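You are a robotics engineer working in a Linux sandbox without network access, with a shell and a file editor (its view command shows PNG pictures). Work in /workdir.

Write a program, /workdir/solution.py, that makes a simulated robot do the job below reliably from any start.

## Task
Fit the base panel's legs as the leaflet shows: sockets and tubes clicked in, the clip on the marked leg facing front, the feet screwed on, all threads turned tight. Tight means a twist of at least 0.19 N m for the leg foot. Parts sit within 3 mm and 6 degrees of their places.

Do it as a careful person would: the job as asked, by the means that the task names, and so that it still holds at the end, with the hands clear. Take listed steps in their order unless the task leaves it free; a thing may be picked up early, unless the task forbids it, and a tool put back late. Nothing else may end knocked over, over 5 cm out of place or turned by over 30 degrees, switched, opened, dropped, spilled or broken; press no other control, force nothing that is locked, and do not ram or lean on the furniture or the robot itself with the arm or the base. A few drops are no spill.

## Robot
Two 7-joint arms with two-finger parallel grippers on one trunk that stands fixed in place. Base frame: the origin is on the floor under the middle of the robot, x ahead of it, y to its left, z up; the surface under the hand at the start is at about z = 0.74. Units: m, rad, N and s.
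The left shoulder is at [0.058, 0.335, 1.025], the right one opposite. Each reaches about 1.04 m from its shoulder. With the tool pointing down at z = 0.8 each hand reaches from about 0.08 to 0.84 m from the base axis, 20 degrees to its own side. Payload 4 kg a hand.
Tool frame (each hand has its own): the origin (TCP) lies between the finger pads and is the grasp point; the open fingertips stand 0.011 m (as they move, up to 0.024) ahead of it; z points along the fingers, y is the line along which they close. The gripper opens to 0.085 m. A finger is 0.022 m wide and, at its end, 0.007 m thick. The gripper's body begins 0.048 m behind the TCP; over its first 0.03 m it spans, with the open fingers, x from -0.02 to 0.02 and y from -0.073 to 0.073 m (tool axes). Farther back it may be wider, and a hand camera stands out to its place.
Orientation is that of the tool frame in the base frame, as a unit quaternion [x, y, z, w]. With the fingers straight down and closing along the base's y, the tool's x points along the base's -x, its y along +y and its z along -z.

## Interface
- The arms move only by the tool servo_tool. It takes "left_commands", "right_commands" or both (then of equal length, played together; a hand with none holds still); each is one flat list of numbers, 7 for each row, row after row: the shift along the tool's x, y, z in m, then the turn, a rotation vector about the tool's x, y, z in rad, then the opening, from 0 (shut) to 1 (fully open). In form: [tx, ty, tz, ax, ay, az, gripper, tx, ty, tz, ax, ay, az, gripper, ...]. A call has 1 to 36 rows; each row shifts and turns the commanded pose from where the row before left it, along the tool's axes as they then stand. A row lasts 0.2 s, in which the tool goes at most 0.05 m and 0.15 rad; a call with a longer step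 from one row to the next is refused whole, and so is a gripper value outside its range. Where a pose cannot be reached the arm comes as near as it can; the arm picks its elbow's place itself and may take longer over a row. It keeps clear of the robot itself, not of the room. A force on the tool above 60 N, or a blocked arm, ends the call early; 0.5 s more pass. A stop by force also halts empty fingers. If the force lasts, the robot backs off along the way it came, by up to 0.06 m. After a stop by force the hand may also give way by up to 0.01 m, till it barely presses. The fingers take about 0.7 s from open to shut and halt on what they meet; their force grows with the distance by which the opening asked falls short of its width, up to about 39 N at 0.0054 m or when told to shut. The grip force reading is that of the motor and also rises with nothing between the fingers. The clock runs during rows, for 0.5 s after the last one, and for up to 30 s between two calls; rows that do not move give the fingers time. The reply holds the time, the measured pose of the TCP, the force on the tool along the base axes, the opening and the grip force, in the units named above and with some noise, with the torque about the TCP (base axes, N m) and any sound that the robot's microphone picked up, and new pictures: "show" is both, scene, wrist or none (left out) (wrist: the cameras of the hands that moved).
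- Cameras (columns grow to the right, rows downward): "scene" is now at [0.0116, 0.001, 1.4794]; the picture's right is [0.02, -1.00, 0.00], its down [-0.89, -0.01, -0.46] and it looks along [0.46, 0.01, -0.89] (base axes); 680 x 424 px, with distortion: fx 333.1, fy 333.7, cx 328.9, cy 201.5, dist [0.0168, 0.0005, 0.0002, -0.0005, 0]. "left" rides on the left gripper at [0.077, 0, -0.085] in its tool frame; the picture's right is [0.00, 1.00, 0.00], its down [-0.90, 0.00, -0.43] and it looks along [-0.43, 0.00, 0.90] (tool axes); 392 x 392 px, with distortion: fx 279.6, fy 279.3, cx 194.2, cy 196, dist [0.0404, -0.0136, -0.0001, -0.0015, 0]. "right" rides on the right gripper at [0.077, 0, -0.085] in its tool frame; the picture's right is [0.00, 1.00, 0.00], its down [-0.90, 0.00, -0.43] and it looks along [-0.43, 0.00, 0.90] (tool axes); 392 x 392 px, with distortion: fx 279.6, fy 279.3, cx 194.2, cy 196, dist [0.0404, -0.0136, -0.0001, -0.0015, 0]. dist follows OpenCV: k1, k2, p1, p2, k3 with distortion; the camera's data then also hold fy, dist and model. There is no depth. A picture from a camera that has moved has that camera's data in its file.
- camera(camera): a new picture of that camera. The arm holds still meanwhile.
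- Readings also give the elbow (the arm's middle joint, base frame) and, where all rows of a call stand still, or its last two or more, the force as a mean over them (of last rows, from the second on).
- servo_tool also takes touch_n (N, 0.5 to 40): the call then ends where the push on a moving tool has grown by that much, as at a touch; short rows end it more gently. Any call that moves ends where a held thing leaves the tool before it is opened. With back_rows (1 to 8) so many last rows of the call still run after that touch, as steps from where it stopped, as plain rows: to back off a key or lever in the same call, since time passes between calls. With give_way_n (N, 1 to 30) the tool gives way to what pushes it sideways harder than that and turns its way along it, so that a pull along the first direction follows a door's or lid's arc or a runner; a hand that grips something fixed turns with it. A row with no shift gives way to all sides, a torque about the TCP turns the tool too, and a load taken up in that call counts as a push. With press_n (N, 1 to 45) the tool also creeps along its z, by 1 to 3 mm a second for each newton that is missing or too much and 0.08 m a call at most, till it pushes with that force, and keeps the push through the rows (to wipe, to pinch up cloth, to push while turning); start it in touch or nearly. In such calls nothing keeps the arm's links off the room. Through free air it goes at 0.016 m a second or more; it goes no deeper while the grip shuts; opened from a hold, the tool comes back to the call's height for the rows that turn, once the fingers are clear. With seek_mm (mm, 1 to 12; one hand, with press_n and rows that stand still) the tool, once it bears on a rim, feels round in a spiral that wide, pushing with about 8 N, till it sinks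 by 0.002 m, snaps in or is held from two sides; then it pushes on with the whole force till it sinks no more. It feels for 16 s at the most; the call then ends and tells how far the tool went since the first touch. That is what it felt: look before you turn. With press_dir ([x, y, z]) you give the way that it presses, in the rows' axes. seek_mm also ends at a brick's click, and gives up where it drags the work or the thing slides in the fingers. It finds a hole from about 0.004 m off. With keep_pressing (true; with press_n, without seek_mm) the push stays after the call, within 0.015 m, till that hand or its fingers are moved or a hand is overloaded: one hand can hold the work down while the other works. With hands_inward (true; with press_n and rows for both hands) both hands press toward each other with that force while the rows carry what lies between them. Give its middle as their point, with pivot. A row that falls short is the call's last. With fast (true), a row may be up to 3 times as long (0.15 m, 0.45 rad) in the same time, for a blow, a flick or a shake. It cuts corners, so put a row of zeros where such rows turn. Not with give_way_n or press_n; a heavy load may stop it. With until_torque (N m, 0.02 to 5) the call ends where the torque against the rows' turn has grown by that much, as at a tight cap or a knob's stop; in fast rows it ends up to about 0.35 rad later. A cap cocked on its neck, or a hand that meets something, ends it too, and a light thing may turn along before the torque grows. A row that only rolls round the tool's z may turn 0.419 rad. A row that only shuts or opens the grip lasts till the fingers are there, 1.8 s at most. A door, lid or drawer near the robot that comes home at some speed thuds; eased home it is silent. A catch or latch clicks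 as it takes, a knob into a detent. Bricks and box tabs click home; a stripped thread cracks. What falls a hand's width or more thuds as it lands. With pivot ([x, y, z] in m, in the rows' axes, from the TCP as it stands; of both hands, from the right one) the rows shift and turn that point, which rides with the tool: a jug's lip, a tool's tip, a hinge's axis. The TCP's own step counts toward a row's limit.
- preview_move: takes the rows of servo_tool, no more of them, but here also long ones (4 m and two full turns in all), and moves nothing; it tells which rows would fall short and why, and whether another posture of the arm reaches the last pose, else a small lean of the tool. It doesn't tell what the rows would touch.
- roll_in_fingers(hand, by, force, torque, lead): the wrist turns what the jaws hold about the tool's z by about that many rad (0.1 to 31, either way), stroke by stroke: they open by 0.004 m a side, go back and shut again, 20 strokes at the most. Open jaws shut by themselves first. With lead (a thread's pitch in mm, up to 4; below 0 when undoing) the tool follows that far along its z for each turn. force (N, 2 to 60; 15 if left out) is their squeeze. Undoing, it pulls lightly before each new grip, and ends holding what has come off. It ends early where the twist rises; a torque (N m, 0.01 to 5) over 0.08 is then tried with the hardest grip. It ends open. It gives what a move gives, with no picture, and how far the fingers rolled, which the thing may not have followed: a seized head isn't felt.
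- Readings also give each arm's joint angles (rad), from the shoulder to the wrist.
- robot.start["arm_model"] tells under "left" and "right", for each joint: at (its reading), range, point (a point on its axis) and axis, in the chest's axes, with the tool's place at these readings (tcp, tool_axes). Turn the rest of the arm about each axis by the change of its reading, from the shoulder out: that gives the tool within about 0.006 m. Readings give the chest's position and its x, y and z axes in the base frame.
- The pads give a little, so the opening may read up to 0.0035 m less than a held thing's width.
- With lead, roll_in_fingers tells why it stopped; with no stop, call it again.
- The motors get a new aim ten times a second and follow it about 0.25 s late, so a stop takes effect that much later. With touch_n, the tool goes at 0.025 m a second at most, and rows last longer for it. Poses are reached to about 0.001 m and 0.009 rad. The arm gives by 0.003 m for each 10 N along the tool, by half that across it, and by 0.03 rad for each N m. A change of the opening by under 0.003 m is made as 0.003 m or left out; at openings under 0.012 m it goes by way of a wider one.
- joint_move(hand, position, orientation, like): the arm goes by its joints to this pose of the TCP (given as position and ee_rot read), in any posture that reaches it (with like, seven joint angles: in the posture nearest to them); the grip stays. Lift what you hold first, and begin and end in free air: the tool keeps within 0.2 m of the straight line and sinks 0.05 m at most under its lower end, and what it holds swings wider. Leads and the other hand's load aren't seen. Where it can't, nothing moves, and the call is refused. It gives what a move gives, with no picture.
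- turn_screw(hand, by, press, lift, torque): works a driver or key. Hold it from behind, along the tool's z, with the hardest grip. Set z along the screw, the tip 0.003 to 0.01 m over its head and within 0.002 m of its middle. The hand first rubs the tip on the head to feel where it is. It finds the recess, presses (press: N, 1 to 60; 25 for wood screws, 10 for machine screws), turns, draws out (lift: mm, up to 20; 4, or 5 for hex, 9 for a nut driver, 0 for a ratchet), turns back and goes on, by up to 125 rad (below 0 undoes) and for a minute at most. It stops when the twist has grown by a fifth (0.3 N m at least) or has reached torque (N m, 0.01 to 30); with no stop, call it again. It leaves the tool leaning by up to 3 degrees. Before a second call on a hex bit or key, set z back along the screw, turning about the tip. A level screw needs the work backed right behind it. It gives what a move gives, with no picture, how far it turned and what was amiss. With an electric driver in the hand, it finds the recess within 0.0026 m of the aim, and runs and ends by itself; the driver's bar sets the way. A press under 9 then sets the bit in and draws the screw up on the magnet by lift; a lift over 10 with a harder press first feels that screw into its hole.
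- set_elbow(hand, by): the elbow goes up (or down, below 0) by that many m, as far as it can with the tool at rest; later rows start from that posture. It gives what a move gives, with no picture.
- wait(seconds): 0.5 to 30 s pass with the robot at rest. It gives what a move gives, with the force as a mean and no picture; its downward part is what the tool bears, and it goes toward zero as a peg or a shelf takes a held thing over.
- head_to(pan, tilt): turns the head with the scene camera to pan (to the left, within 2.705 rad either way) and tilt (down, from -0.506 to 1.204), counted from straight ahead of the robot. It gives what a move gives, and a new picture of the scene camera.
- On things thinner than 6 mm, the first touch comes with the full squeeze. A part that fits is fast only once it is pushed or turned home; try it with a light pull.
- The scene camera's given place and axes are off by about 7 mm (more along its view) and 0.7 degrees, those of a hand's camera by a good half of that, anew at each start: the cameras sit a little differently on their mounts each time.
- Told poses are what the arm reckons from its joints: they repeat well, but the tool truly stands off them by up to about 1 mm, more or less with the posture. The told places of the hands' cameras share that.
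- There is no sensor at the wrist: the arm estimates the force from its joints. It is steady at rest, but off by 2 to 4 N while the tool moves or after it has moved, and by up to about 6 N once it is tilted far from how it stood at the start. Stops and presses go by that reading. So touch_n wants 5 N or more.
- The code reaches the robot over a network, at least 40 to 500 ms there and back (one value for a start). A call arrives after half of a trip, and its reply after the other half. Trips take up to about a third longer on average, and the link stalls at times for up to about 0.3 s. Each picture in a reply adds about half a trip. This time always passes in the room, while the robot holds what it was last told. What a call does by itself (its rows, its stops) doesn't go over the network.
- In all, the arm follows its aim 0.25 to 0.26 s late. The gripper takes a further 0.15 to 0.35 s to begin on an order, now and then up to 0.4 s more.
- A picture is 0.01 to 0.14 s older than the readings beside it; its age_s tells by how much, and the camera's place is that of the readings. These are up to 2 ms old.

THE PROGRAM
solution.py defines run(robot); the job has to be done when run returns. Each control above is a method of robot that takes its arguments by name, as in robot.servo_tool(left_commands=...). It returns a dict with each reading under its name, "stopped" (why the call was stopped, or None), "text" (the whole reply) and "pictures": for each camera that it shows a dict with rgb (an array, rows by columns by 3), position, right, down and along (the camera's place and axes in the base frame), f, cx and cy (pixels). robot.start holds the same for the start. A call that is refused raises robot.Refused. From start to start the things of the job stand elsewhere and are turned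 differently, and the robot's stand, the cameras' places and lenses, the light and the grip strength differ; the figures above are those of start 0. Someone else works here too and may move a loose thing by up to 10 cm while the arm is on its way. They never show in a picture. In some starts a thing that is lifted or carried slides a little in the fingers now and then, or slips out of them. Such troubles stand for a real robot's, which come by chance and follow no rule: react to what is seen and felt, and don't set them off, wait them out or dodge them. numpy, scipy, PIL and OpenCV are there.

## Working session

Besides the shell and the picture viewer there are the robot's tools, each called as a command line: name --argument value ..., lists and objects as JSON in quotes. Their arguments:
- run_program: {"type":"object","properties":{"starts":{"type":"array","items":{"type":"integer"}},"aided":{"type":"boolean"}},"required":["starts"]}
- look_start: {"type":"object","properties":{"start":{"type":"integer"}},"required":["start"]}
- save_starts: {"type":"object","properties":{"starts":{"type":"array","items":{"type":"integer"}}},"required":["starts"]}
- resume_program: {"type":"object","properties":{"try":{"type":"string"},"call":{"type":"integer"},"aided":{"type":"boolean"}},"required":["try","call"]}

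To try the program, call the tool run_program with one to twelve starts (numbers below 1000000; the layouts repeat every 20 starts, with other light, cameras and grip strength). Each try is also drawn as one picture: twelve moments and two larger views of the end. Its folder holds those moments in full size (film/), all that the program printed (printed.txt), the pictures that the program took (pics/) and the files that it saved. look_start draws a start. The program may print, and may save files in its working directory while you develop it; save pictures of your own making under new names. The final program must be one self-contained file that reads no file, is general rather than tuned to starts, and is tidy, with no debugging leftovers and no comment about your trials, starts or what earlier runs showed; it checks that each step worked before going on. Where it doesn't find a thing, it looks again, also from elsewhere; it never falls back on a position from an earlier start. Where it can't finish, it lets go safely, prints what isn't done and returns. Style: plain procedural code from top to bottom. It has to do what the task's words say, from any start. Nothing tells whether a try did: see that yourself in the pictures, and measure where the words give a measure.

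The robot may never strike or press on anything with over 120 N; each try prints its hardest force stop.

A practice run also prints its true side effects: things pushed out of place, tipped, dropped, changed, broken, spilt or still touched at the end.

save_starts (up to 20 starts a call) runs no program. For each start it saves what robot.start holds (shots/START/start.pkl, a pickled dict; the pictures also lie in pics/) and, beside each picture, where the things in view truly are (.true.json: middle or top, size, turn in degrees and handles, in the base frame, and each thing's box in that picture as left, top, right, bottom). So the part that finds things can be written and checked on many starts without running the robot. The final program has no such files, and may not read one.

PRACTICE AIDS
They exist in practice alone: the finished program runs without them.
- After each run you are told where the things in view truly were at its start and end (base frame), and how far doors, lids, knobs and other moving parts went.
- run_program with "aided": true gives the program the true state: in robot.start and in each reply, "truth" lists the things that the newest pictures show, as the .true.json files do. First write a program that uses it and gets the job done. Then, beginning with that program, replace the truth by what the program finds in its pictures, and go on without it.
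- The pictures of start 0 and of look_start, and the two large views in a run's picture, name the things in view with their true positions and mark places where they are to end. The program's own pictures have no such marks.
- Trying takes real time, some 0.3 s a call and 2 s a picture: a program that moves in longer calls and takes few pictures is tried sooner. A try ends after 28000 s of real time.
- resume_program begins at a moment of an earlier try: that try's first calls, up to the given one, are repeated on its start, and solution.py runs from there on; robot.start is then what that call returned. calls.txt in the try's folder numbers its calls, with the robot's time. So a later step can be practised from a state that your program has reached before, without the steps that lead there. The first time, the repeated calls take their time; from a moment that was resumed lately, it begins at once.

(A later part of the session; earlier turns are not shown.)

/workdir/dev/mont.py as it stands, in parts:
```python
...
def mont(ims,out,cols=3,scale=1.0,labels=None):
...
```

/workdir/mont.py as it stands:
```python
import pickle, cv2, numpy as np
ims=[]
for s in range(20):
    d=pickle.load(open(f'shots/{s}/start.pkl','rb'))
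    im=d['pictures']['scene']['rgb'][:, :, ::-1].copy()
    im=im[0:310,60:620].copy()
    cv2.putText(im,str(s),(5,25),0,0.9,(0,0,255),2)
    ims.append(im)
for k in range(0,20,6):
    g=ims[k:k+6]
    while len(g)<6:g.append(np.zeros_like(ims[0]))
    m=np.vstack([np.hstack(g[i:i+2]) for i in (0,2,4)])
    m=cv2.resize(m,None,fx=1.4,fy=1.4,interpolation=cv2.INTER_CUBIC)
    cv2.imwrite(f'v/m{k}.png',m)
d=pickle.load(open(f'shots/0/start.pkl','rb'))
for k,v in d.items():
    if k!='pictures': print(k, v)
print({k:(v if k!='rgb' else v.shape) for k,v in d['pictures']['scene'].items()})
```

run_program --starts '[500,501,502,503,504,509,510,511,512,513,515,517]'

```text
start 500: the program ran to its end; ended at 1971 s after 709 calls; force stops 0; side effects: none; picture: runs/073_start500/film.png
truly, at the start (base frame, m): unit base panel middle [0.384, 0.072, 0.749], turned -86.0 degrees; leg clip middle [0.534, 0.505, 0.751], turned -115.0 degrees; leg socket middle [0.301, 0.47, 0.761], turned -115.0 degrees; leg tube middle [0.549, 0.351, 0.79], turned -97.0 degrees; leg foot middle [0.302, -0.178, 0.767], turned -90.0 degrees; leg socket middle [0.266, 0.393, 0.761], turned -115.0 degrees; leg tube middle [0.49, -0.204, 0.756], turned -145.0 degrees; leg foot middle [0.37, -0.377, 0.764], turned -56.0 degrees; leg socket middle [0.379, 0.434, 0.761], turned -115.0 degrees; leg tube middle [0.503, 0.415, 0.756], turned 176.0 degrees; leg foot middle [0.245, -0.331, 0.764], turned -104.0 degrees; leg socket middle [0.343, 0.357, 0.761], turned -115.0 degrees; leg tube middle [0.485, -0.347, 0.756], turned 102.0 degrees; leg foot middle [0.387, -0.263, 0.767], turned -90.0 degrees; leaflet middle [0.68, 0.058, 0.873], turned -96.0 degrees; foot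 board middle [0.345, -0.22, 0.752], turned -90.0 degrees
truly, at the end (base frame, m): unit base panel middle [0.384, 0.071, 0.749], turned -86.0 degrees; leg clip middle [0.274, 0.198, 0.797], turned -86.0 degrees; leg socket middle [0.464, 0.213, 0.767], turned -86.0 degrees; leg tube middle [0.464, 0.213, 0.813], turned 175.0 degrees; leg foot middle [0.305, -0.07, 0.865], turned -116.0 degrees; leg socket middle [0.284, 0.199, 0.767], turned 94.0 degrees; leg tube middle [0.284, 0.199, 0.813], turned 78.0 degrees; leg foot middle [0.484, -0.057, 0.865], turned 141.0 degrees; leg socket middle [0.484, -0.057, 0.767], turned 95.0 degrees; leg tube middle [0.305, -0.07, 0.813], turned 20.0 degrees; leg foot middle [0.464, 0.213, 0.865], turned -115.0 degrees; leg socket middle [0.305, -0.07, 0.767], turned -86.0 degrees; leg tube middle [0.484, -0.057, 0.813], turned -143.0 degrees; leg foot middle [0.284, 0.199, 0.865], turned -145.0 degrees; socket board middle [0.322, 0.413, 0.746], turned -115.0 degrees
Setback: the tube has slipped out of the fingers.
Setback: no tube is in sight and in reach.
Setback: the clip has slipped out of the fingers.
All sockets, tubes, the clip and the feet are fitted.

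start 501: the program ran to its end; ended at 1768 s after 657 calls; force stops 0; side effects: none; picture: runs/073_start501/film.png
truly, at the start (base frame, m): unit base panel middle [0.464, 0.072, 0.749], turned -86.0 degrees; leg clip middle [0.515, 0.351, 0.751], turned 90.0 degrees; leg socket middle [0.323, 0.438, 0.761], turned -81.0 degrees; leg tube middle [0.617, 0.309, 0.79], turned -117.0 degrees; leg foot middle [0.278, -0.216, 0.759], turned 88.0 degrees; leg socket middle [0.336, 0.354, 0.761], turned -81.0 degrees; leg tube middle [0.561, -0.216, 0.79], turned -100.0 degrees; leg foot middle [0.679, -0.276, 0.764], turned -77.0 degrees; leg socket middle [0.407, 0.451, 0.761], turned -81.0 degrees; leg tube middle [0.638, 0.378, 0.756], turned -15.0 degrees; leg foot middle [0.457, -0.355, 0.764], turned -31.0 degrees; leg socket middle [0.42, 0.367, 0.761], turned -81.0 degrees; leg tube middle [0.605, -0.302, 0.756], turned 31.0 degrees; leg foot middle [0.306, -0.375, 0.764], turned 12.0 degrees; foot board middle [0.395, -0.22, 0.752], turned -90.0 degrees; socket board middle [0.371, 0.403, 0.746], turned -81.0 degrees
truly, at the end (base frame, m): unit base panel middle [0.464, 0.072, 0.749], turned -86.0 degrees; leg clip middle [0.355, 0.199, 0.797], turned -87.0 degrees; leg socket middle [0.364, 0.2, 0.767], turned -86.0 degrees; leg tube middle [0.544, 0.212, 0.813], turned 162.0 degrees; leg foot middle [0.544, 0.212, 0.865], turned 148.0 degrees; leg socket middle [0.383, -0.069, 0.767], turned -86.0 degrees; leg tube middle [0.383, -0.069, 0.813], turned 19.0 degrees; leg foot middle [0.364, 0.2, 0.865], turned 49.0 degrees; leg socket middle [0.563, -0.057, 0.767], turned 94.0 degrees; leg tube middle [0.563, -0.057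, 0.813], turned 174.0 degrees; leg foot middle [0.383, -0.069, 0.865], turned 94.0 degrees; leg socket middle [0.544, 0.212, 0.767], turned 94.0 degrees; leg tube middle [0.364, 0.2, 0.813], turned 149.0 degrees; leg foot middle [0.563, -0.057, 0.865], turned -71.0 degrees; socket board middle [0.371, 0.403, 0.746], turned -81.0 degrees
Setback: the socket has slipped out of the fingers.
Setback: the tube has slipped out of the fingers.
Setback: the tube has slipped out of the fingers.
Setback: no clip is in sight and in reach.
All sockets, tubes, the clip and the feet are fitted.

start 502: the program ran to its end; ended at 1283 s after 503 calls; force stops 0; side effects: none; picture: runs/073_start502/film.png
truly, at the start (base frame, m): unit base panel middle [0.426, 0.036, 0.749], turned -93.0 degrees; leg clip middle [0.555, 0.45, 0.751], turned -58.0 degrees; leg socket middle [0.273, 0.371, 0.761], turned -73.0 degrees; leg tube middle [0.576, 0.292, 0.79], turned -81.0 degrees; leg foot middle [0.263, -0.222, 0.767], turned -91.0 degrees; leg socket middle [0.298, 0.29, 0.761], turned -73.0 degrees; leg tube middle [0.502, -0.251, 0.79], turned -78.0 degrees; leg foot middle [0.299, -0.428, 0.764], turned -88.0 degrees; leg socket middle [0.354, 0.396, 0.761], turned -73.0 degrees; leg tube middle [0.46, 0.33, 0.756], turned 89.0 degrees; leg foot middle [0.348, -0.223, 0.767], turned -91.0 degrees; leg socket middle [0.379, 0.315, 0.761], turned -73.0 degrees; leg tube middle [0.618, -0.259, 0.756], turned -10.0 degrees; leg foot middle [0.496, -0.38, 0.764], turned -85.0 degrees; foot board middle [0.305, -0.265, 0.752], turned -91.0 degrees; socket board middle [0.326, 0.343, 0.746], turned -73.0 degrees
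truly, at the end (base frame, m): unit base panel middle [0.427, 0.035, 0.749], turned -93.0 degrees; leg clip middle [0.335, 0.176, 0.797], turned -94.0 degrees; leg socket middle [0.345, 0.175, 0.767], turned -93.0 degrees; leg tube middle [0.524, 0.165, 0.813], turned 32.0 degrees; leg foot middle [0.524, 0.165, 0.865], turned 131.0 degrees; leg socket middle [0.524, 0.165, 0.767], turned 87.0 degrees; leg tube middle [0.329, -0.094, 0.813], turned -174.0 degrees; leg foot middle [0.329, -0.094, 0.865], turned -150.0 degrees; leg socket middle [0.329, -0.094, 0.767], turned 87.0 degrees; leg tube middle [0.509, -0.105, 0.813], turned 72.0 degrees; leg foot middle [0.345, 0.175, 0.865], turned 74.0 degrees; leg socket middle [0.509, -0.105, 0.767], turned -93.0 degrees; leg tube middle [0.345, 0.175, 0.813], turned 56.0 degrees; leg foot middle [0.509, -0.105, 0.865], turned -117.0 degrees; socket board middle [0.326, 0.343, 0.746], turned -73.0 degrees
All sockets, tubes, the clip and the feet are fitted.

start 503: the program ran to its end; ended at 1445 s after 512 calls; force stops 0; side effects: none; picture: runs/073_start503/film.png
truly, at the start (base frame, m): unit base panel middle [0.365, -0.087, 0.749], turned -87.0 degrees; leg clip middle [0.582, 0.33, 0.751], turned -89.0 degrees; leg socket middle [0.279, 0.264, 0.761], turned -71.0 degrees; leg tube middle [0.484, 0.177, 0.79], turned -75.0 degrees; leg foot middle [0.388, -0.548, 0.764], turned 145.0 degrees; leg socket middle [0.307, 0.184, 0.761], turned -71.0 degrees; leg tube middle [0.59, -0.256, 0.79], turned -123.0 degrees; leg foot middle [0.486, -0.439, 0.764], turned 80.0 degrees; leg socket middle [0.359, 0.292, 0.761], turned -71.0 degrees; leg tube middle [0.488, 0.247, 0.79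], turned -82.0 degrees; leg foot middle [0.388, -0.327, 0.767], turned -90.0 degrees; leg socket middle [0.387, 0.211, 0.761], turned -71.0 degrees; leg tube middle [0.558, -0.337, 0.756], turned -2.0 degrees; leg foot middle [0.388, -0.412, 0.767], turned -90.0 degrees; leaflet middle [0.709, 0.025, 0.873], turned -105.0 degrees; socket board middle [0.333, 0.238, 0.746], turned -71.0 degrees
truly, at the end (base frame, m): unit base panel middle [0.367, -0.086, 0.749], turned -88.0 degrees; leg clip middle [0.263, 0.046, 0.797], turned -89.0 degrees; leg socket middle [0.462, -0.218, 0.767], turned 92.0 degrees; leg tube middle [0.452, 0.052, 0.813], turned 69.0 degrees; leg foot middle [0.272, 0.045, 0.865], turned -5.0 degrees; leg socket middle [0.452, 0.052, 0.767], turned -88.0 degrees; leg tube middle [0.462, -0.218, 0.813], turned -1.0 degrees; leg foot middle [0.462, -0.218, 0.865], turned -163.0 degrees; leg socket middle [0.272, 0.045, 0.767], turned 92.0 degrees; leg tube middle [0.272, 0.045, 0.813], turned 52.0 degrees; leg foot middle [0.452, 0.052, 0.865], turned 103.0 degrees; leg socket middle [0.283, -0.224, 0.767], turned 92.0 degrees; leg tube middle [0.283, -0.224, 0.813], turned -130.0 degrees; leg foot middle [0.283, -0.224, 0.865], turned 130.0 degrees; foot board middle [0.345, -0.37, 0.752], turned -90.0 degrees
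Setback: the clip is not home.
All sockets, tubes, the clip and the feet are fitted.

start 504: the program ran to its end; ended at 1855 s after 664 calls; force stops 0; side effects: none; picture: runs/073_start504/film.png
truly, at the start (base frame, m): unit base panel middle [0.388, -0.119, 0.749], turned -88.0 degrees; leg clip middle [0.512, 0.237, 0.751], turned -113.0 degrees; leg socket middle [0.288, 0.271, 0.761], turned -91.0 degrees; leg tube middle [0.491, 0.133, 0.756], turned -137.0 degrees; leg foot middle [0.241, -0.381, 0.764], turned 8.0 degrees; leg socket middle [0.286, 0.186, 0.761], turned -91.0 degrees; leg tube middle [0.483, -0.356, 0.756], turned -23.0 degrees; leg foot middle [0.267, -0.564, 0.759], turned 87.0 degrees; leg socket middle [0.373, 0.27, 0.761], turned -91.0 degrees; leg tube middle [0.57, 0.161, 0.79], turned -98.0 degrees; leg foot middle [0.652, -0.447, 0.764], turned -128.0 degrees; leg socket middle [0.371, 0.185, 0.761], turned -91.0 degrees; leg tube middle [0.535, -0.547, 0.756], turned -155.0 degrees; leg foot middle [0.37, -0.499, 0.767], turned -95.0 degrees; foot board middle [0.331, -0.453, 0.752], turned -95.0 degrees; leaflet middle [0.691, -0.14, 0.873], turned -101.0 degrees
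truly, at the end (base frame, m): unit base panel middle [0.387, -0.12, 0.749], turned -89.0 degrees; leg clip middle [0.284, 0.013, 0.797], turned -91.0 degrees; leg socket middle [0.294, 0.013, 0.767], turned -89.0 degrees; leg tube middle [0.3, -0.257, 0.813], turned -156.0 degrees; leg foot middle [0.3, -0.257, 0.865], turned -24.0 degrees; leg socket middle [0.474, 0.018, 0.767], turned 91.0 degrees; leg tube middle [0.474, 0.018, 0.813], turned 46.0 degrees; leg foot middle [0.294, 0.013, 0.865], turned 122.0 degrees; leg socket middle [0.48, -0.252, 0.767], turned -89.0 degrees; leg tube middle [0.294, 0.013, 0.813], turned -98.0 degrees; leg foot middle [0.474, 0.018, 0.865], turned -14.0 degrees; leg socket middle [0.3, -0.257, 0.767], turned -88.0 degrees; leg tube middle [0.48, -0.252, 0.813], turned -50.0 degrees; leg foot middle [0.48, -0.252, 0.865], turned 90.0 degrees; foot board middle [0.331, -0.453, 0.752], turned -95.0 degrees
Setback: the tube has slipped out of the fingers.
Setback: the tube has slipped out of the fingers.
Setback: no foot is in sight and in reach.
Setback: no foot is in sight and in reach.
All sockets, tubes, the clip and the feet are fitted.

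start 509: the program ran to its end; ended at 2122 s after 815 calls; force stops 0; side effects: none; picture: runs/073_start509/film.png
truly, at the start (base frame, m): unit base panel middle [0.365, 0.027, 0.749], turned -95.0 degrees; leg clip middle [0.361, 0.463, 0.751], turned -117.0 degrees; leg socket middle [0.261, 0.374, 0.761], turned -97.0 degrees; leg tube middle [0.51, 0.283, 0.756], turned -161.0 degrees; leg foot middle [0.498, -0.399, 0.764], turned 116.0 degrees; leg socket middle [0.25, 0.29, 0.761], turned -97.0 degrees; leg tube middle [0.485, -0.224, 0.79], turned -124.0 degrees; leg foot middle [0.377, -0.425, 0.764], turned 110.0 degrees; leg socket middle [0.345, 0.364, 0.761], turned -97.0 degrees; leg tube middle [0.467, 0.359, 0.756], turned -10.0 degrees; leg foot middle [0.374, -0.226, 0.767], turned -90.0 degrees; leg socket middle [0.334, 0.28, 0.761], turned -97.0 degrees; leg tube middle [0.52, -0.285, 0.79], turned -105.0 degrees; leg foot middle [0.656, -0.255, 0.764], turned -29.0 degrees; foot board middle [0.332, -0.268, 0.752], turned -90.0 degrees; leaflet middle [0.734, 0.074, 0.873], turned -87.0 degrees
truly, at the end (base frame, m): unit base panel middle [0.35, 0.015, 0.749], turned -100.0 degrees; leg clip middle [0.276, 0.166, 0.797], turned -100.0 degrees; leg socket middle [0.285, 0.164, 0.767], turned 80.0 degrees; leg tube middle [0.462, 0.132, 0.813], turned -33.0 degrees; leg foot middle [0.415, -0.134, 0.865], turned 82.0 degrees; leg socket middle [0.238, -0.102, 0.767], turned -100.0 degrees; leg tube middle [0.285, 0.164, 0.813], turned -112.0 degrees; leg foot middle [0.285, 0.164, 0.865], turned -84.0 degrees; leg socket middle [0.415, -0.134, 0.767], turned -100.0 degrees; leg tube middle [0.415,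 -0.134, 0.813], turned 15.0 degrees; leg foot middle [0.238, -0.102, 0.865], turned 117.0 degrees; leg socket middle [0.462, 0.132, 0.767], turned -100.0 degrees; leg tube middle [0.238, -0.102, 0.813], turned 106.0 degrees; leg foot middle [0.462, 0.132, 0.865], turned 85.0 degrees; socket board middle [0.297, 0.327, 0.746], turned -97.0 degrees
Setback: the tube is not where it was.
Setback: the tube has slipped out of the fingers.
Setback: the tube has slipped out of the fingers.
Setback: no clip is in sight and in reach.
Setback: the clip is not home.
All sockets, tubes, the clip and the feet are fitted.

start 510: the program ran to its end; ended at 1649 s after 619 calls; force stops 0; side effects: none; picture: runs/073_start510/film.png
truly, at the start (base frame, m): unit base panel middle [0.387, 0.016, 0.749], turned -91.0 degrees; leg clip middle [0.486, 0.456, 0.751], turned -66.0 degrees; leg socket middle [0.274, 0.379, 0.761], turned -90.0 degrees; leg tube middle [0.494, 0.267, 0.756], turned 106.0 degrees; leg foot middle [0.464, -0.282, 0.759], turned -58.0 degrees; leg socket middle [0.274, 0.294, 0.761], turned -90.0 degrees; leg tube middle [0.49, -0.213, 0.757], turned 122.0 degrees; leg foot middle [0.246, -0.3, 0.764], turned 14.0 degrees; leg socket middle [0.359, 0.38, 0.761], turned -90.0 degrees; leg tube middle [0.512, 0.362, 0.756], turned 167.0 degrees; leg foot middle [0.248, -0.394, 0.764], turned 175.0 degrees; leg socket middle [0.359, 0.295, 0.761], turned -90.0 degrees; leg tube middle [0.593, -0.383, 0.756], turned 111.0 degrees; leg foot middle [0.502, -0.391, 0.764], turned 155.0 degrees; foot board middle [0.345, -0.27, 0.752], turned -90.0 degrees; socket board middle [0.316, 0.337, 0.746], turned -90.0 degrees
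truly, at the end (base frame, m): unit base panel middle [0.388, 0.016, 0.749], turned -91.0 degrees; leg clip middle [0.291, 0.153, 0.797], turned -92.0 degrees; leg socket middle [0.301, 0.153, 0.767], turned 89.0 degrees; leg tube middle [0.474, -0.121, 0.813], turned 120.0 degrees; leg foot middle [0.474, -0.121, 0.865], turned 71.0 degrees; leg socket middle [0.481, 0.149, 0.767], turned 89.0 degrees; leg tube middle [0.294, -0.117, 0.813], turned -119.0 degrees; leg foot middle [0.294, -0.117, 0.865], turned -91.0 degrees; leg socket middle [0.294, -0.117, 0.767], turned -91.0 degrees; leg tube middle [0.301, 0.153, 0.813], turned 43.0 degrees; leg foot middle [0.301, 0.153, 0.865], turned -68.0 degrees; leg socket middle [0.474, -0.121, 0.767], turned -91.0 degrees; leg tube middle [0.481, 0.149, 0.813], turned 34.0 degrees; leg foot middle [0.481, 0.149, 0.865], turned 111.0 degrees; socket board middle [0.316, 0.337, 0.746], turned -90.0 degrees
Setback: no tube is in sight and in reach.
Setback: the clip is not home.
All sockets, tubes, the clip and the feet are fitted.

start 511: the program ran to its end; ended at 1531 s after 529 calls; force stops 0; side effects: none; picture: runs/073_start511/film.png
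truly, at the start (base frame, m): unit base panel middle [0.401, -0.006, 0.749], turned -86.0 degrees; leg clip middle [0.496, 0.397, 0.751], turned -89.0 degrees; leg socket middle [0.282, 0.328, 0.761], turned -83.0 degrees; leg tube middle [0.455, 0.263, 0.79], turned -94.0 degrees; leg foot middle [0.355, -0.439, 0.764], turned 0.0 degrees; leg socket middle [0.293, 0.244, 0.761], turned -83.0 degrees; leg tube middle [0.5, -0.232, 0.756], turned -3.0 degrees; leg foot middle [0.228, -0.323, 0.764], turned -88.0 degrees; leg socket middle [0.366, 0.339, 0.761], turned -83.0 degrees; leg tube middle [0.517, 0.251, 0.79], turned -74.0 degrees; leg foot middle [0.657, -0.308, 0.764], turned -163.0 degrees; leg socket middle [0.377, 0.255, 0.761], turned -83.0 degrees; leg tube middle [0.485, -0.319, 0.756], turned 19.0 degrees; leg foot middle [0.47, -0.449, 0.764], turned -28.0 degrees; leaflet middle [0.738, -0.011, 0.873], turned -79.0 degrees; socket board middle [0.329, 0.292, 0.746], turned -83.0 degrees
truly, at the end (base frame, m): unit base panel middle [0.4, -0.007, 0.749], turned -86.0 degrees; leg clip middle [0.292, 0.121, 0.797], turned -89.0 degrees; leg socket middle [0.301, 0.122, 0.767], turned -86.0 degrees; leg tube middle [0.32, -0.148, 0.813], turned -133.0 degrees; leg foot middle [0.301, 0.122, 0.865], turned 132.0 degrees; leg socket middle [0.32, -0.148, 0.767], turned -86.0 degrees; leg tube middle [0.5, -0.135, 0.813], turned -167.0 degrees; leg foot middle [0.32, -0.148, 0.865], turned -139.0 degrees; leg socket middle [0.481, 0.134, 0.767], turned -86.0 degrees; leg tube middle [0.301, 0.122, 0.813], turned 52.0 degrees; leg foot middle [0.481, 0.134, 0.865], turned -40.0 degrees; leg socket middle [0.5, -0.135, 0.767], turned 94.0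 degrees; leg tube middle [0.481, 0.134, 0.813], turned 117.0 degrees; leg foot middle [0.5, -0.135, 0.865], turned 95.0 degrees
All sockets, tubes, the clip and the feet are fitted.

start 512: the program ran to its end; ended at 1720 s after 609 calls; force stops 0; side effects: none; picture: runs/073_start512/film.png
truly, at the start (base frame, m): unit base panel middle [0.349, 0.085, 0.749], turned -91.0 degrees; leg clip middle [0.461, 0.506, 0.751], turned -108.0 degrees; leg socket middle [0.28, 0.406, 0.761], turned -89.0 degrees; leg tube middle [0.494, 0.325, 0.756], turned -12.0 degrees; leg foot middle [0.612, -0.205, 0.764], turned -48.0 degrees; leg socket middle [0.281, 0.321, 0.761], turned -89.0 degrees; leg tube middle [0.47, -0.216, 0.756], turned 101.0 degrees; leg foot middle [0.292, -0.368, 0.764], turned 144.0 degrees; leg socket middle [0.365, 0.407, 0.761], turned -89.0 degrees; leg tube middle [0.482, 0.413, 0.756], turned -147.0 degrees; leg foot middle [0.392, -0.386, 0.764], turned 159.0 degrees; leg socket middle [0.366, 0.322, 0.761], turned -89.0 degrees; leg tube middle [0.531, -0.355, 0.756], turned 145.0 degrees; leg foot middle [0.372, -0.248, 0.767], turned -90.0 degrees; leaflet middle [0.738, 0.153, 0.873], turned -108.0 degrees; foot board middle [0.33, -0.205, 0.752], turned -90.0 degrees
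truly, at the end (base frame, m): unit base panel middle [0.35, 0.085, 0.749], turned -91.0 degrees; leg clip middle [0.253, 0.222, 0.797], turned -90.0 degrees; leg socket middle [0.257, -0.048, 0.767], turned 89.0 degrees; leg tube middle [0.262, 0.222, 0.813], turned 51.0 degrees; leg foot middle [0.262, 0.222, 0.865], turned -9.0 degrees; leg socket middle [0.262, 0.222, 0.767], turned -91.0 degrees; leg tube middle [0.257, -0.048, 0.813], turned -45.0 degrees; leg foot middle [0.442, 0.218, 0.865], turned 112.0 degrees; leg socket middle [0.437, -0.052, 0.767], turned -91.0 degrees; leg tube middle [0.442, 0.218, 0.813], turned -2.0 degrees; leg foot middle [0.437, -0.052, 0.865], turned 44.0 degrees; leg socket middle [0.442, 0.218, 0.767], turned 89.0 degrees; leg tube middle [0.437, -0.052, 0.813], turned 40.0 degrees; leg foot middle [0.257, -0.048, 0.865], turned 80.0 degrees; socket board middle [0.323, 0.364, 0.746], turned -89.0 degrees
Setback: no clip is in sight and in reach.
All sockets, tubes, the clip and the feet are fitted.

start 513: the program ran to its end; ended at 1671 s after 592 calls; force stops 0; side effects: none; picture: runs/073_start513/film.png
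truly, at the start (base frame, m): unit base panel middle [0.427, 0.028, 0.749], turned -91.0 degrees; leg clip middle [0.595, 0.447, 0.751], turned -111.0 degrees; leg socket middle [0.326, 0.386, 0.761], turned -97.0 degrees; leg tube middle [0.511, 0.26, 0.79], turned -92.0 degrees; leg foot middle [0.303, -0.247, 0.765], turned 111.0 degrees; leg socket middle [0.316, 0.302, 0.761], turned -97.0 degrees; leg tube middle [0.585, -0.214, 0.756], turned 154.0 degrees; leg foot middle [0.348, -0.425, 0.764], turned -161.0 degrees; leg socket middle [0.411, 0.376, 0.761], turned -97.0 degrees; leg tube middle [0.518, 0.323, 0.756], turned 179.0 degrees; leg foot middle [0.438, -0.227, 0.767], turned -90.0 degrees; leg socket middle [0.401, 0.292, 0.761], turned -97.0 degrees; leg tube middle [0.545, -0.311, 0.79], turned -86.0 degrees; leg foot middle [0.448, -0.362, 0.765], turned 48.0 degrees; leaflet middle [0.72, 0.127, 0.873], turned -95.0 degrees; socket board middle [0.363, 0.339, 0.746], turned -97.0 degrees
truly, at the end (base frame, m): unit base panel middle [0.427, 0.028, 0.749], turned -91.0 degrees; leg clip middle [0.33, 0.165, 0.797], turned -91.0 degrees; leg socket middle [0.335, -0.106, 0.767], turned -91.0 degrees; leg tube middle [0.515, -0.108, 0.813], turned 100.0 degrees; leg foot middle [0.519, 0.162, 0.865], turned 35.0 degrees; leg socket middle [0.339, 0.164, 0.767], turned -91.0 degrees; leg tube middle [0.339, 0.164, 0.813], turned 53.0 degrees; leg foot middle [0.515, -0.108, 0.865], turned 112.0 degrees; leg socket middle [0.519, 0.162, 0.767], turned -91.0 degrees; leg tube middle [0.519, 0.162, 0.813], turned 53.0 degrees; leg foot middle [0.335, -0.106, 0.865], turned 28.0 degrees; leg socket middle [0.515, -0.108, 0.767], turned -91.0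 degrees; leg tube middle [0.335, -0.106, 0.813], turned 128.0 degrees; leg foot middle [0.339, 0.164, 0.865], turned 81.0 degrees; socket board middle [0.363, 0.339, 0.746], turned -97.0 degrees
Setback: the clip is not home.
Setback: no foot is in sight and in reach.
All sockets, tubes, the clip and the feet are fitted.

start 515: the program ran to its end; ended at 1597 s after 620 calls; force stops 0; side effects: none; picture: runs/073_start515/film.png
truly, at the start (base frame, m): unit base panel middle [0.448, -0.008, 0.749], turned 0.0 degrees; leg clip middle [0.495, 0.372, 0.751], turned -106.0 degrees; leg socket middle [0.289, 0.292, 0.761], turned -81.0 degrees; leg tube middle [0.542, 0.198, 0.756], turned 1.0 degrees; leg foot middle [0.455, -0.523, 0.764], turned -34.0 degrees; leg socket middle [0.302, 0.208, 0.761], turned -81.0 degrees; leg tube middle [0.562, -0.222, 0.756], turned -147.0 degrees; leg foot middle [0.341, -0.383, 0.767], turned -70.0 degrees; leg socket middle [0.373, 0.305, 0.761], turned -81.0 degrees; leg tube middle [0.643, 0.197, 0.79], turned -67.0 degrees; leg foot middle [0.392, -0.274, 0.767], turned -70.0 degrees; leg socket middle [0.386, 0.221, 0.761], turned -81.0 degrees; leg tube middle [0.57, -0.45, 0.756], turned 151.0 degrees; leg foot middle [0.314, -0.494, 0.764], turned -173.0 degrees; foot board middle [0.366, -0.328, 0.752], turned -70.0 degrees; socket board middle [0.337, 0.257, 0.746], turned -81.0 degrees
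truly, at the end (base frame, m): unit base panel middle [0.448, -0.008, 0.749], turned 0.0 degrees; leg clip middle [0.313, -0.107, 0.797], turned -2.0 degrees; leg socket middle [0.583, -0.098, 0.767], turned 180.0 degrees; leg tube middle [0.313, -0.098, 0.813], turned -114.0 degrees; leg foot middle [0.314, 0.082, 0.865], turned 180.0 degrees; leg socket middle [0.584, 0.082, 0.767], turned 0.0 degrees; leg tube middle [0.583, -0.098, 0.813], turned -77.0 degrees; leg foot middle [0.584, 0.082, 0.865], turned 42.0 degrees; leg socket middle [0.313, -0.098, 0.767], turned 180.0 degrees; leg tube middle [0.584, 0.082, 0.813], turned -64.0 degrees; leg foot middle [0.583, -0.098, 0.865], turned -151.0 degrees; leg socket middle [0.314, 0.082, 0.767], turned 180.0 degrees; leg tube middle [0.314, 0.082, 0.813], turned 72.0 degrees; leg foot middle [0.313, -0.098, 0.865], turned -53.0 degrees; foot board middle [0.366, -0.328, 0.752], turned -70.0 degrees
Setback: no tube is in sight and in reach.
Setback: the fingers have met something on their way to the clip.
All sockets, tubes, the clip and the feet are fitted.

start 517: the program ran to its end; ended at 1298 s after 492 calls; force stops 0; side effects: none; picture: runs/073_start517/film.png
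truly, at the start (base frame, m): unit base panel middle [0.492, 0.037, 0.749], turned -90.0 degrees; leg clip middle [0.596, 0.395, 0.751], turned -53.0 degrees; leg socket middle [0.31, 0.392, 0.761], turned -93.0 degrees; leg tube middle [0.628, 0.292, 0.79], turned -71.0 degrees; leg foot middle [0.336, -0.22, 0.767], turned -92.0 degrees; leg socket middle [0.305, 0.307, 0.761], turned -93.0 degrees; leg tube middle [0.529, -0.198, 0.756], turned 149.0 degrees; leg foot middle [0.369, -0.43, 0.764], turned 106.0 degrees; leg socket middle [0.395, 0.387, 0.761], turned -93.0 degrees; leg tube middle [0.568, 0.304, 0.79], turned -68.0 degrees; leg foot middle [0.702, -0.277, 0.764], turned 148.0 degrees; leg socket middle [0.39, 0.302, 0.761], turned -93.0 degrees; leg tube middle [0.531, -0.254, 0.756], turned 133.0 degrees; leg foot middle [0.526, -0.359, 0.764], turned 60.0 degrees; foot board middle [0.377, -0.264, 0.752], turned -92.0 degrees; socket board middle [0.35, 0.347, 0.746], turned -93.0 degrees
truly, at the end (base frame, m): unit base panel middle [0.491, 0.037, 0.749], turned -90.0 degrees; leg clip middle [0.392, 0.172, 0.797], turned -91.0 degrees; leg socket middle [0.401, 0.172, 0.767], turned -90.0 degrees; leg tube middle [0.581, 0.172, 0.813], turned 44.0 degrees; leg foot middle [0.581, 0.172, 0.865], turned 29.0 degrees; leg socket middle [0.401, -0.098, 0.767], turned -90.0 degrees; leg tube middle [0.401, -0.098, 0.813], turned -60.0 degrees; leg foot middle [0.401, -0.098, 0.865], turned 30.0 degrees; leg socket middle [0.581, 0.172, 0.767], turned 90.0 degrees; leg tube middle [0.401, 0.172, 0.813], turned 119.0 degrees; leg foot middle [0.401, 0.172, 0.865], turned 90.0 degrees; leg socket middle [0.581, -0.098, 0.767], turned -90.0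 degrees; leg tube middle [0.581, -0.098, 0.813], turned -90.0 degrees; leg foot middle [0.581, -0.098, 0.865], turned -24.0 degrees; socket board middle [0.35, 0.347, 0.746], turned -93.0 degrees
Setback: the tube can't be gripped where it is.
All sockets, tubes, the clip and the feet are fitted.
```

```bash
cd /workdir && ls runs/073_start500 runs/073_start500/film && cat dev/mont.py && python - <<'E'
from PIL import Image
import glob
for f in sorted(glob.glob('runs/073_start500/film/*'))[-3:]: print(f, Image.open(f).size)
E
```

```text
runs/073_start500:
calls.txt
film
film.png
pics
printed.txt
solution.py

runs/073_start500/film:
00_0s.png
01_42s.png
02_100s.png
03_186s.png
04_300s.png
05_482s.png
06_692s.png
07_826s.png
08_988s.png
09_1301s.png
10_1609s.png
11_1971s.png
import sys, cv2, numpy as np, glob, os
def mont(ims,out,cols=3,scale=1.0,labels=None):
    h=max(i.shape[0] for i in ims); w=max(i.shape[1] for i in ims)
    t=[]
    for k,i in enumerate(ims):
        c=np.zeros((h,w,3),np.uint8); c[:i.shape[0],:i.shape[1]]=i if i.ndim==3 else i[...,None]
        c=cv2.resize(c,None,fx=scale,fy=scale,interpolation=cv2.INTER_CUBIC if scale>1 else cv2.INTER_AREA)
        if labels: cv2.putText(c,labels[k],(3,14),0,0.5,(0,0,255),1)
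        t.append(c)
    while len(t)%cols:t.append(np.zeros_like(t[0]))
    cv2.imwrite(out,np.vstack([np.hstack(t[i:i+cols]) for i in range(0,len(t),cols)]))
if __name__=='__main__':
    out,cols,scale,rot=sys.argv[1],int(sys.argv[2]),float(sys.argv[3]),int(sys.argv[4])
    fs=sys.argv[5:]
    ims=[cv2.imread(f) for f in fs]
    if rot: ims=[i[::-1,::-1].copy() for i in ims]
    mont(ims,out,cols,scale,[os.path.basename(f)[:-4] for f in fs])
runs/073_start500/film/09_1301s.png (640, 400)
runs/073_start500/film/10_1609s.png (640, 400)
runs/073_start500/film/11_1971s.png (640, 400)
```

View /workdir/runs/073_start509/film.png

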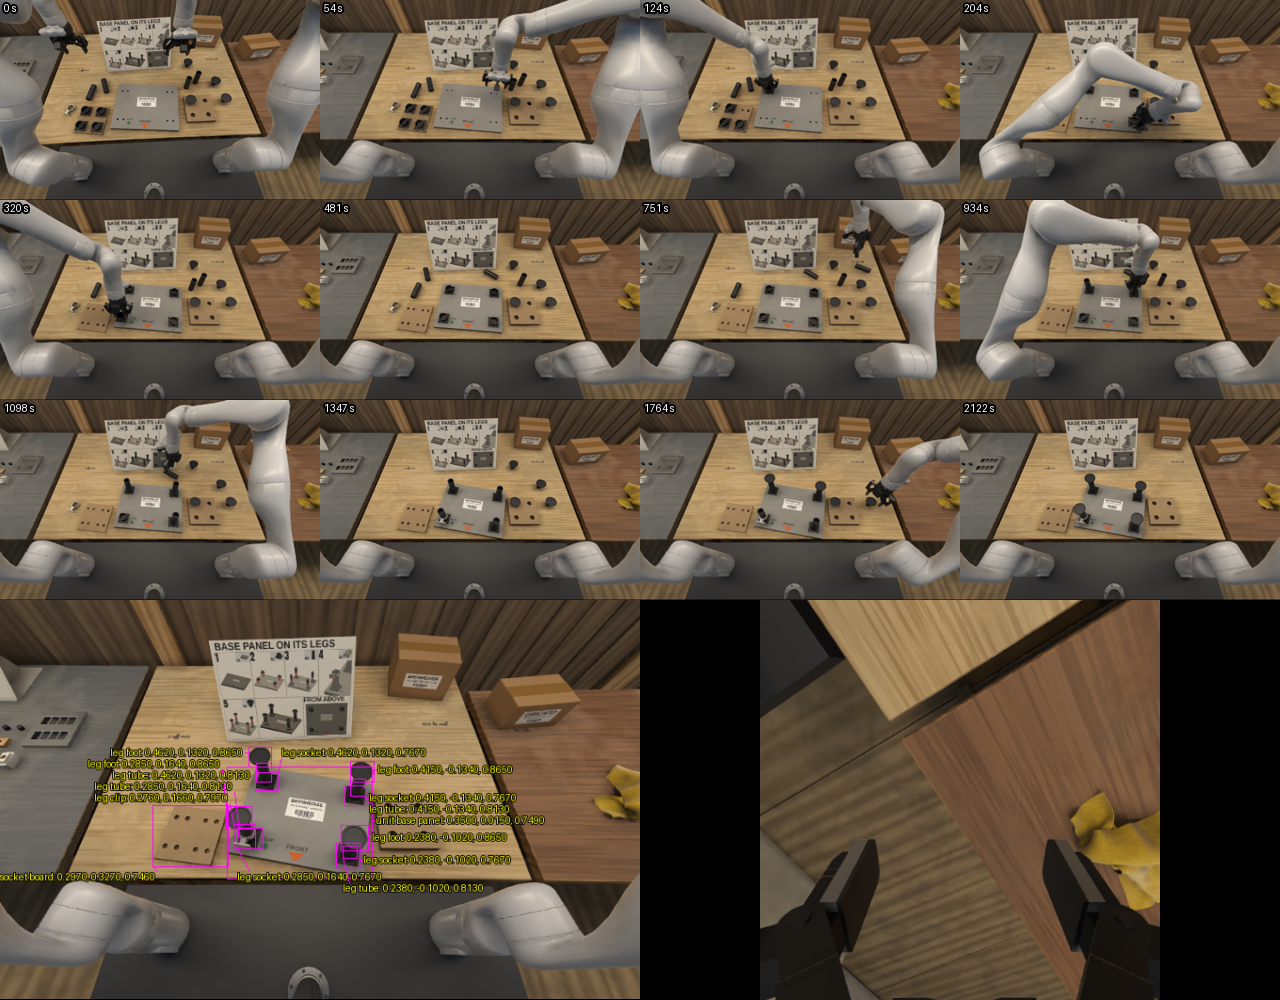

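```bash
cd /workdir && cat > dev/t_endm.py <<'E'
import sys,glob,cv2
sys.path.insert(0,'dev')
from mont import mont
runs=sorted(glob.glob(sys.argv[1]))
ims=[cv2.imread(sorted(glob.glob(r+'/film/*'))[-1])[90:290,200:440] for r in runs]
mont(ims,sys.argv[2],4,1.8,[r[-8:] for r in runs])
E
python dev/t_endm.py 'runs/073_*' v/end073.png
```

```text
(no output)
```

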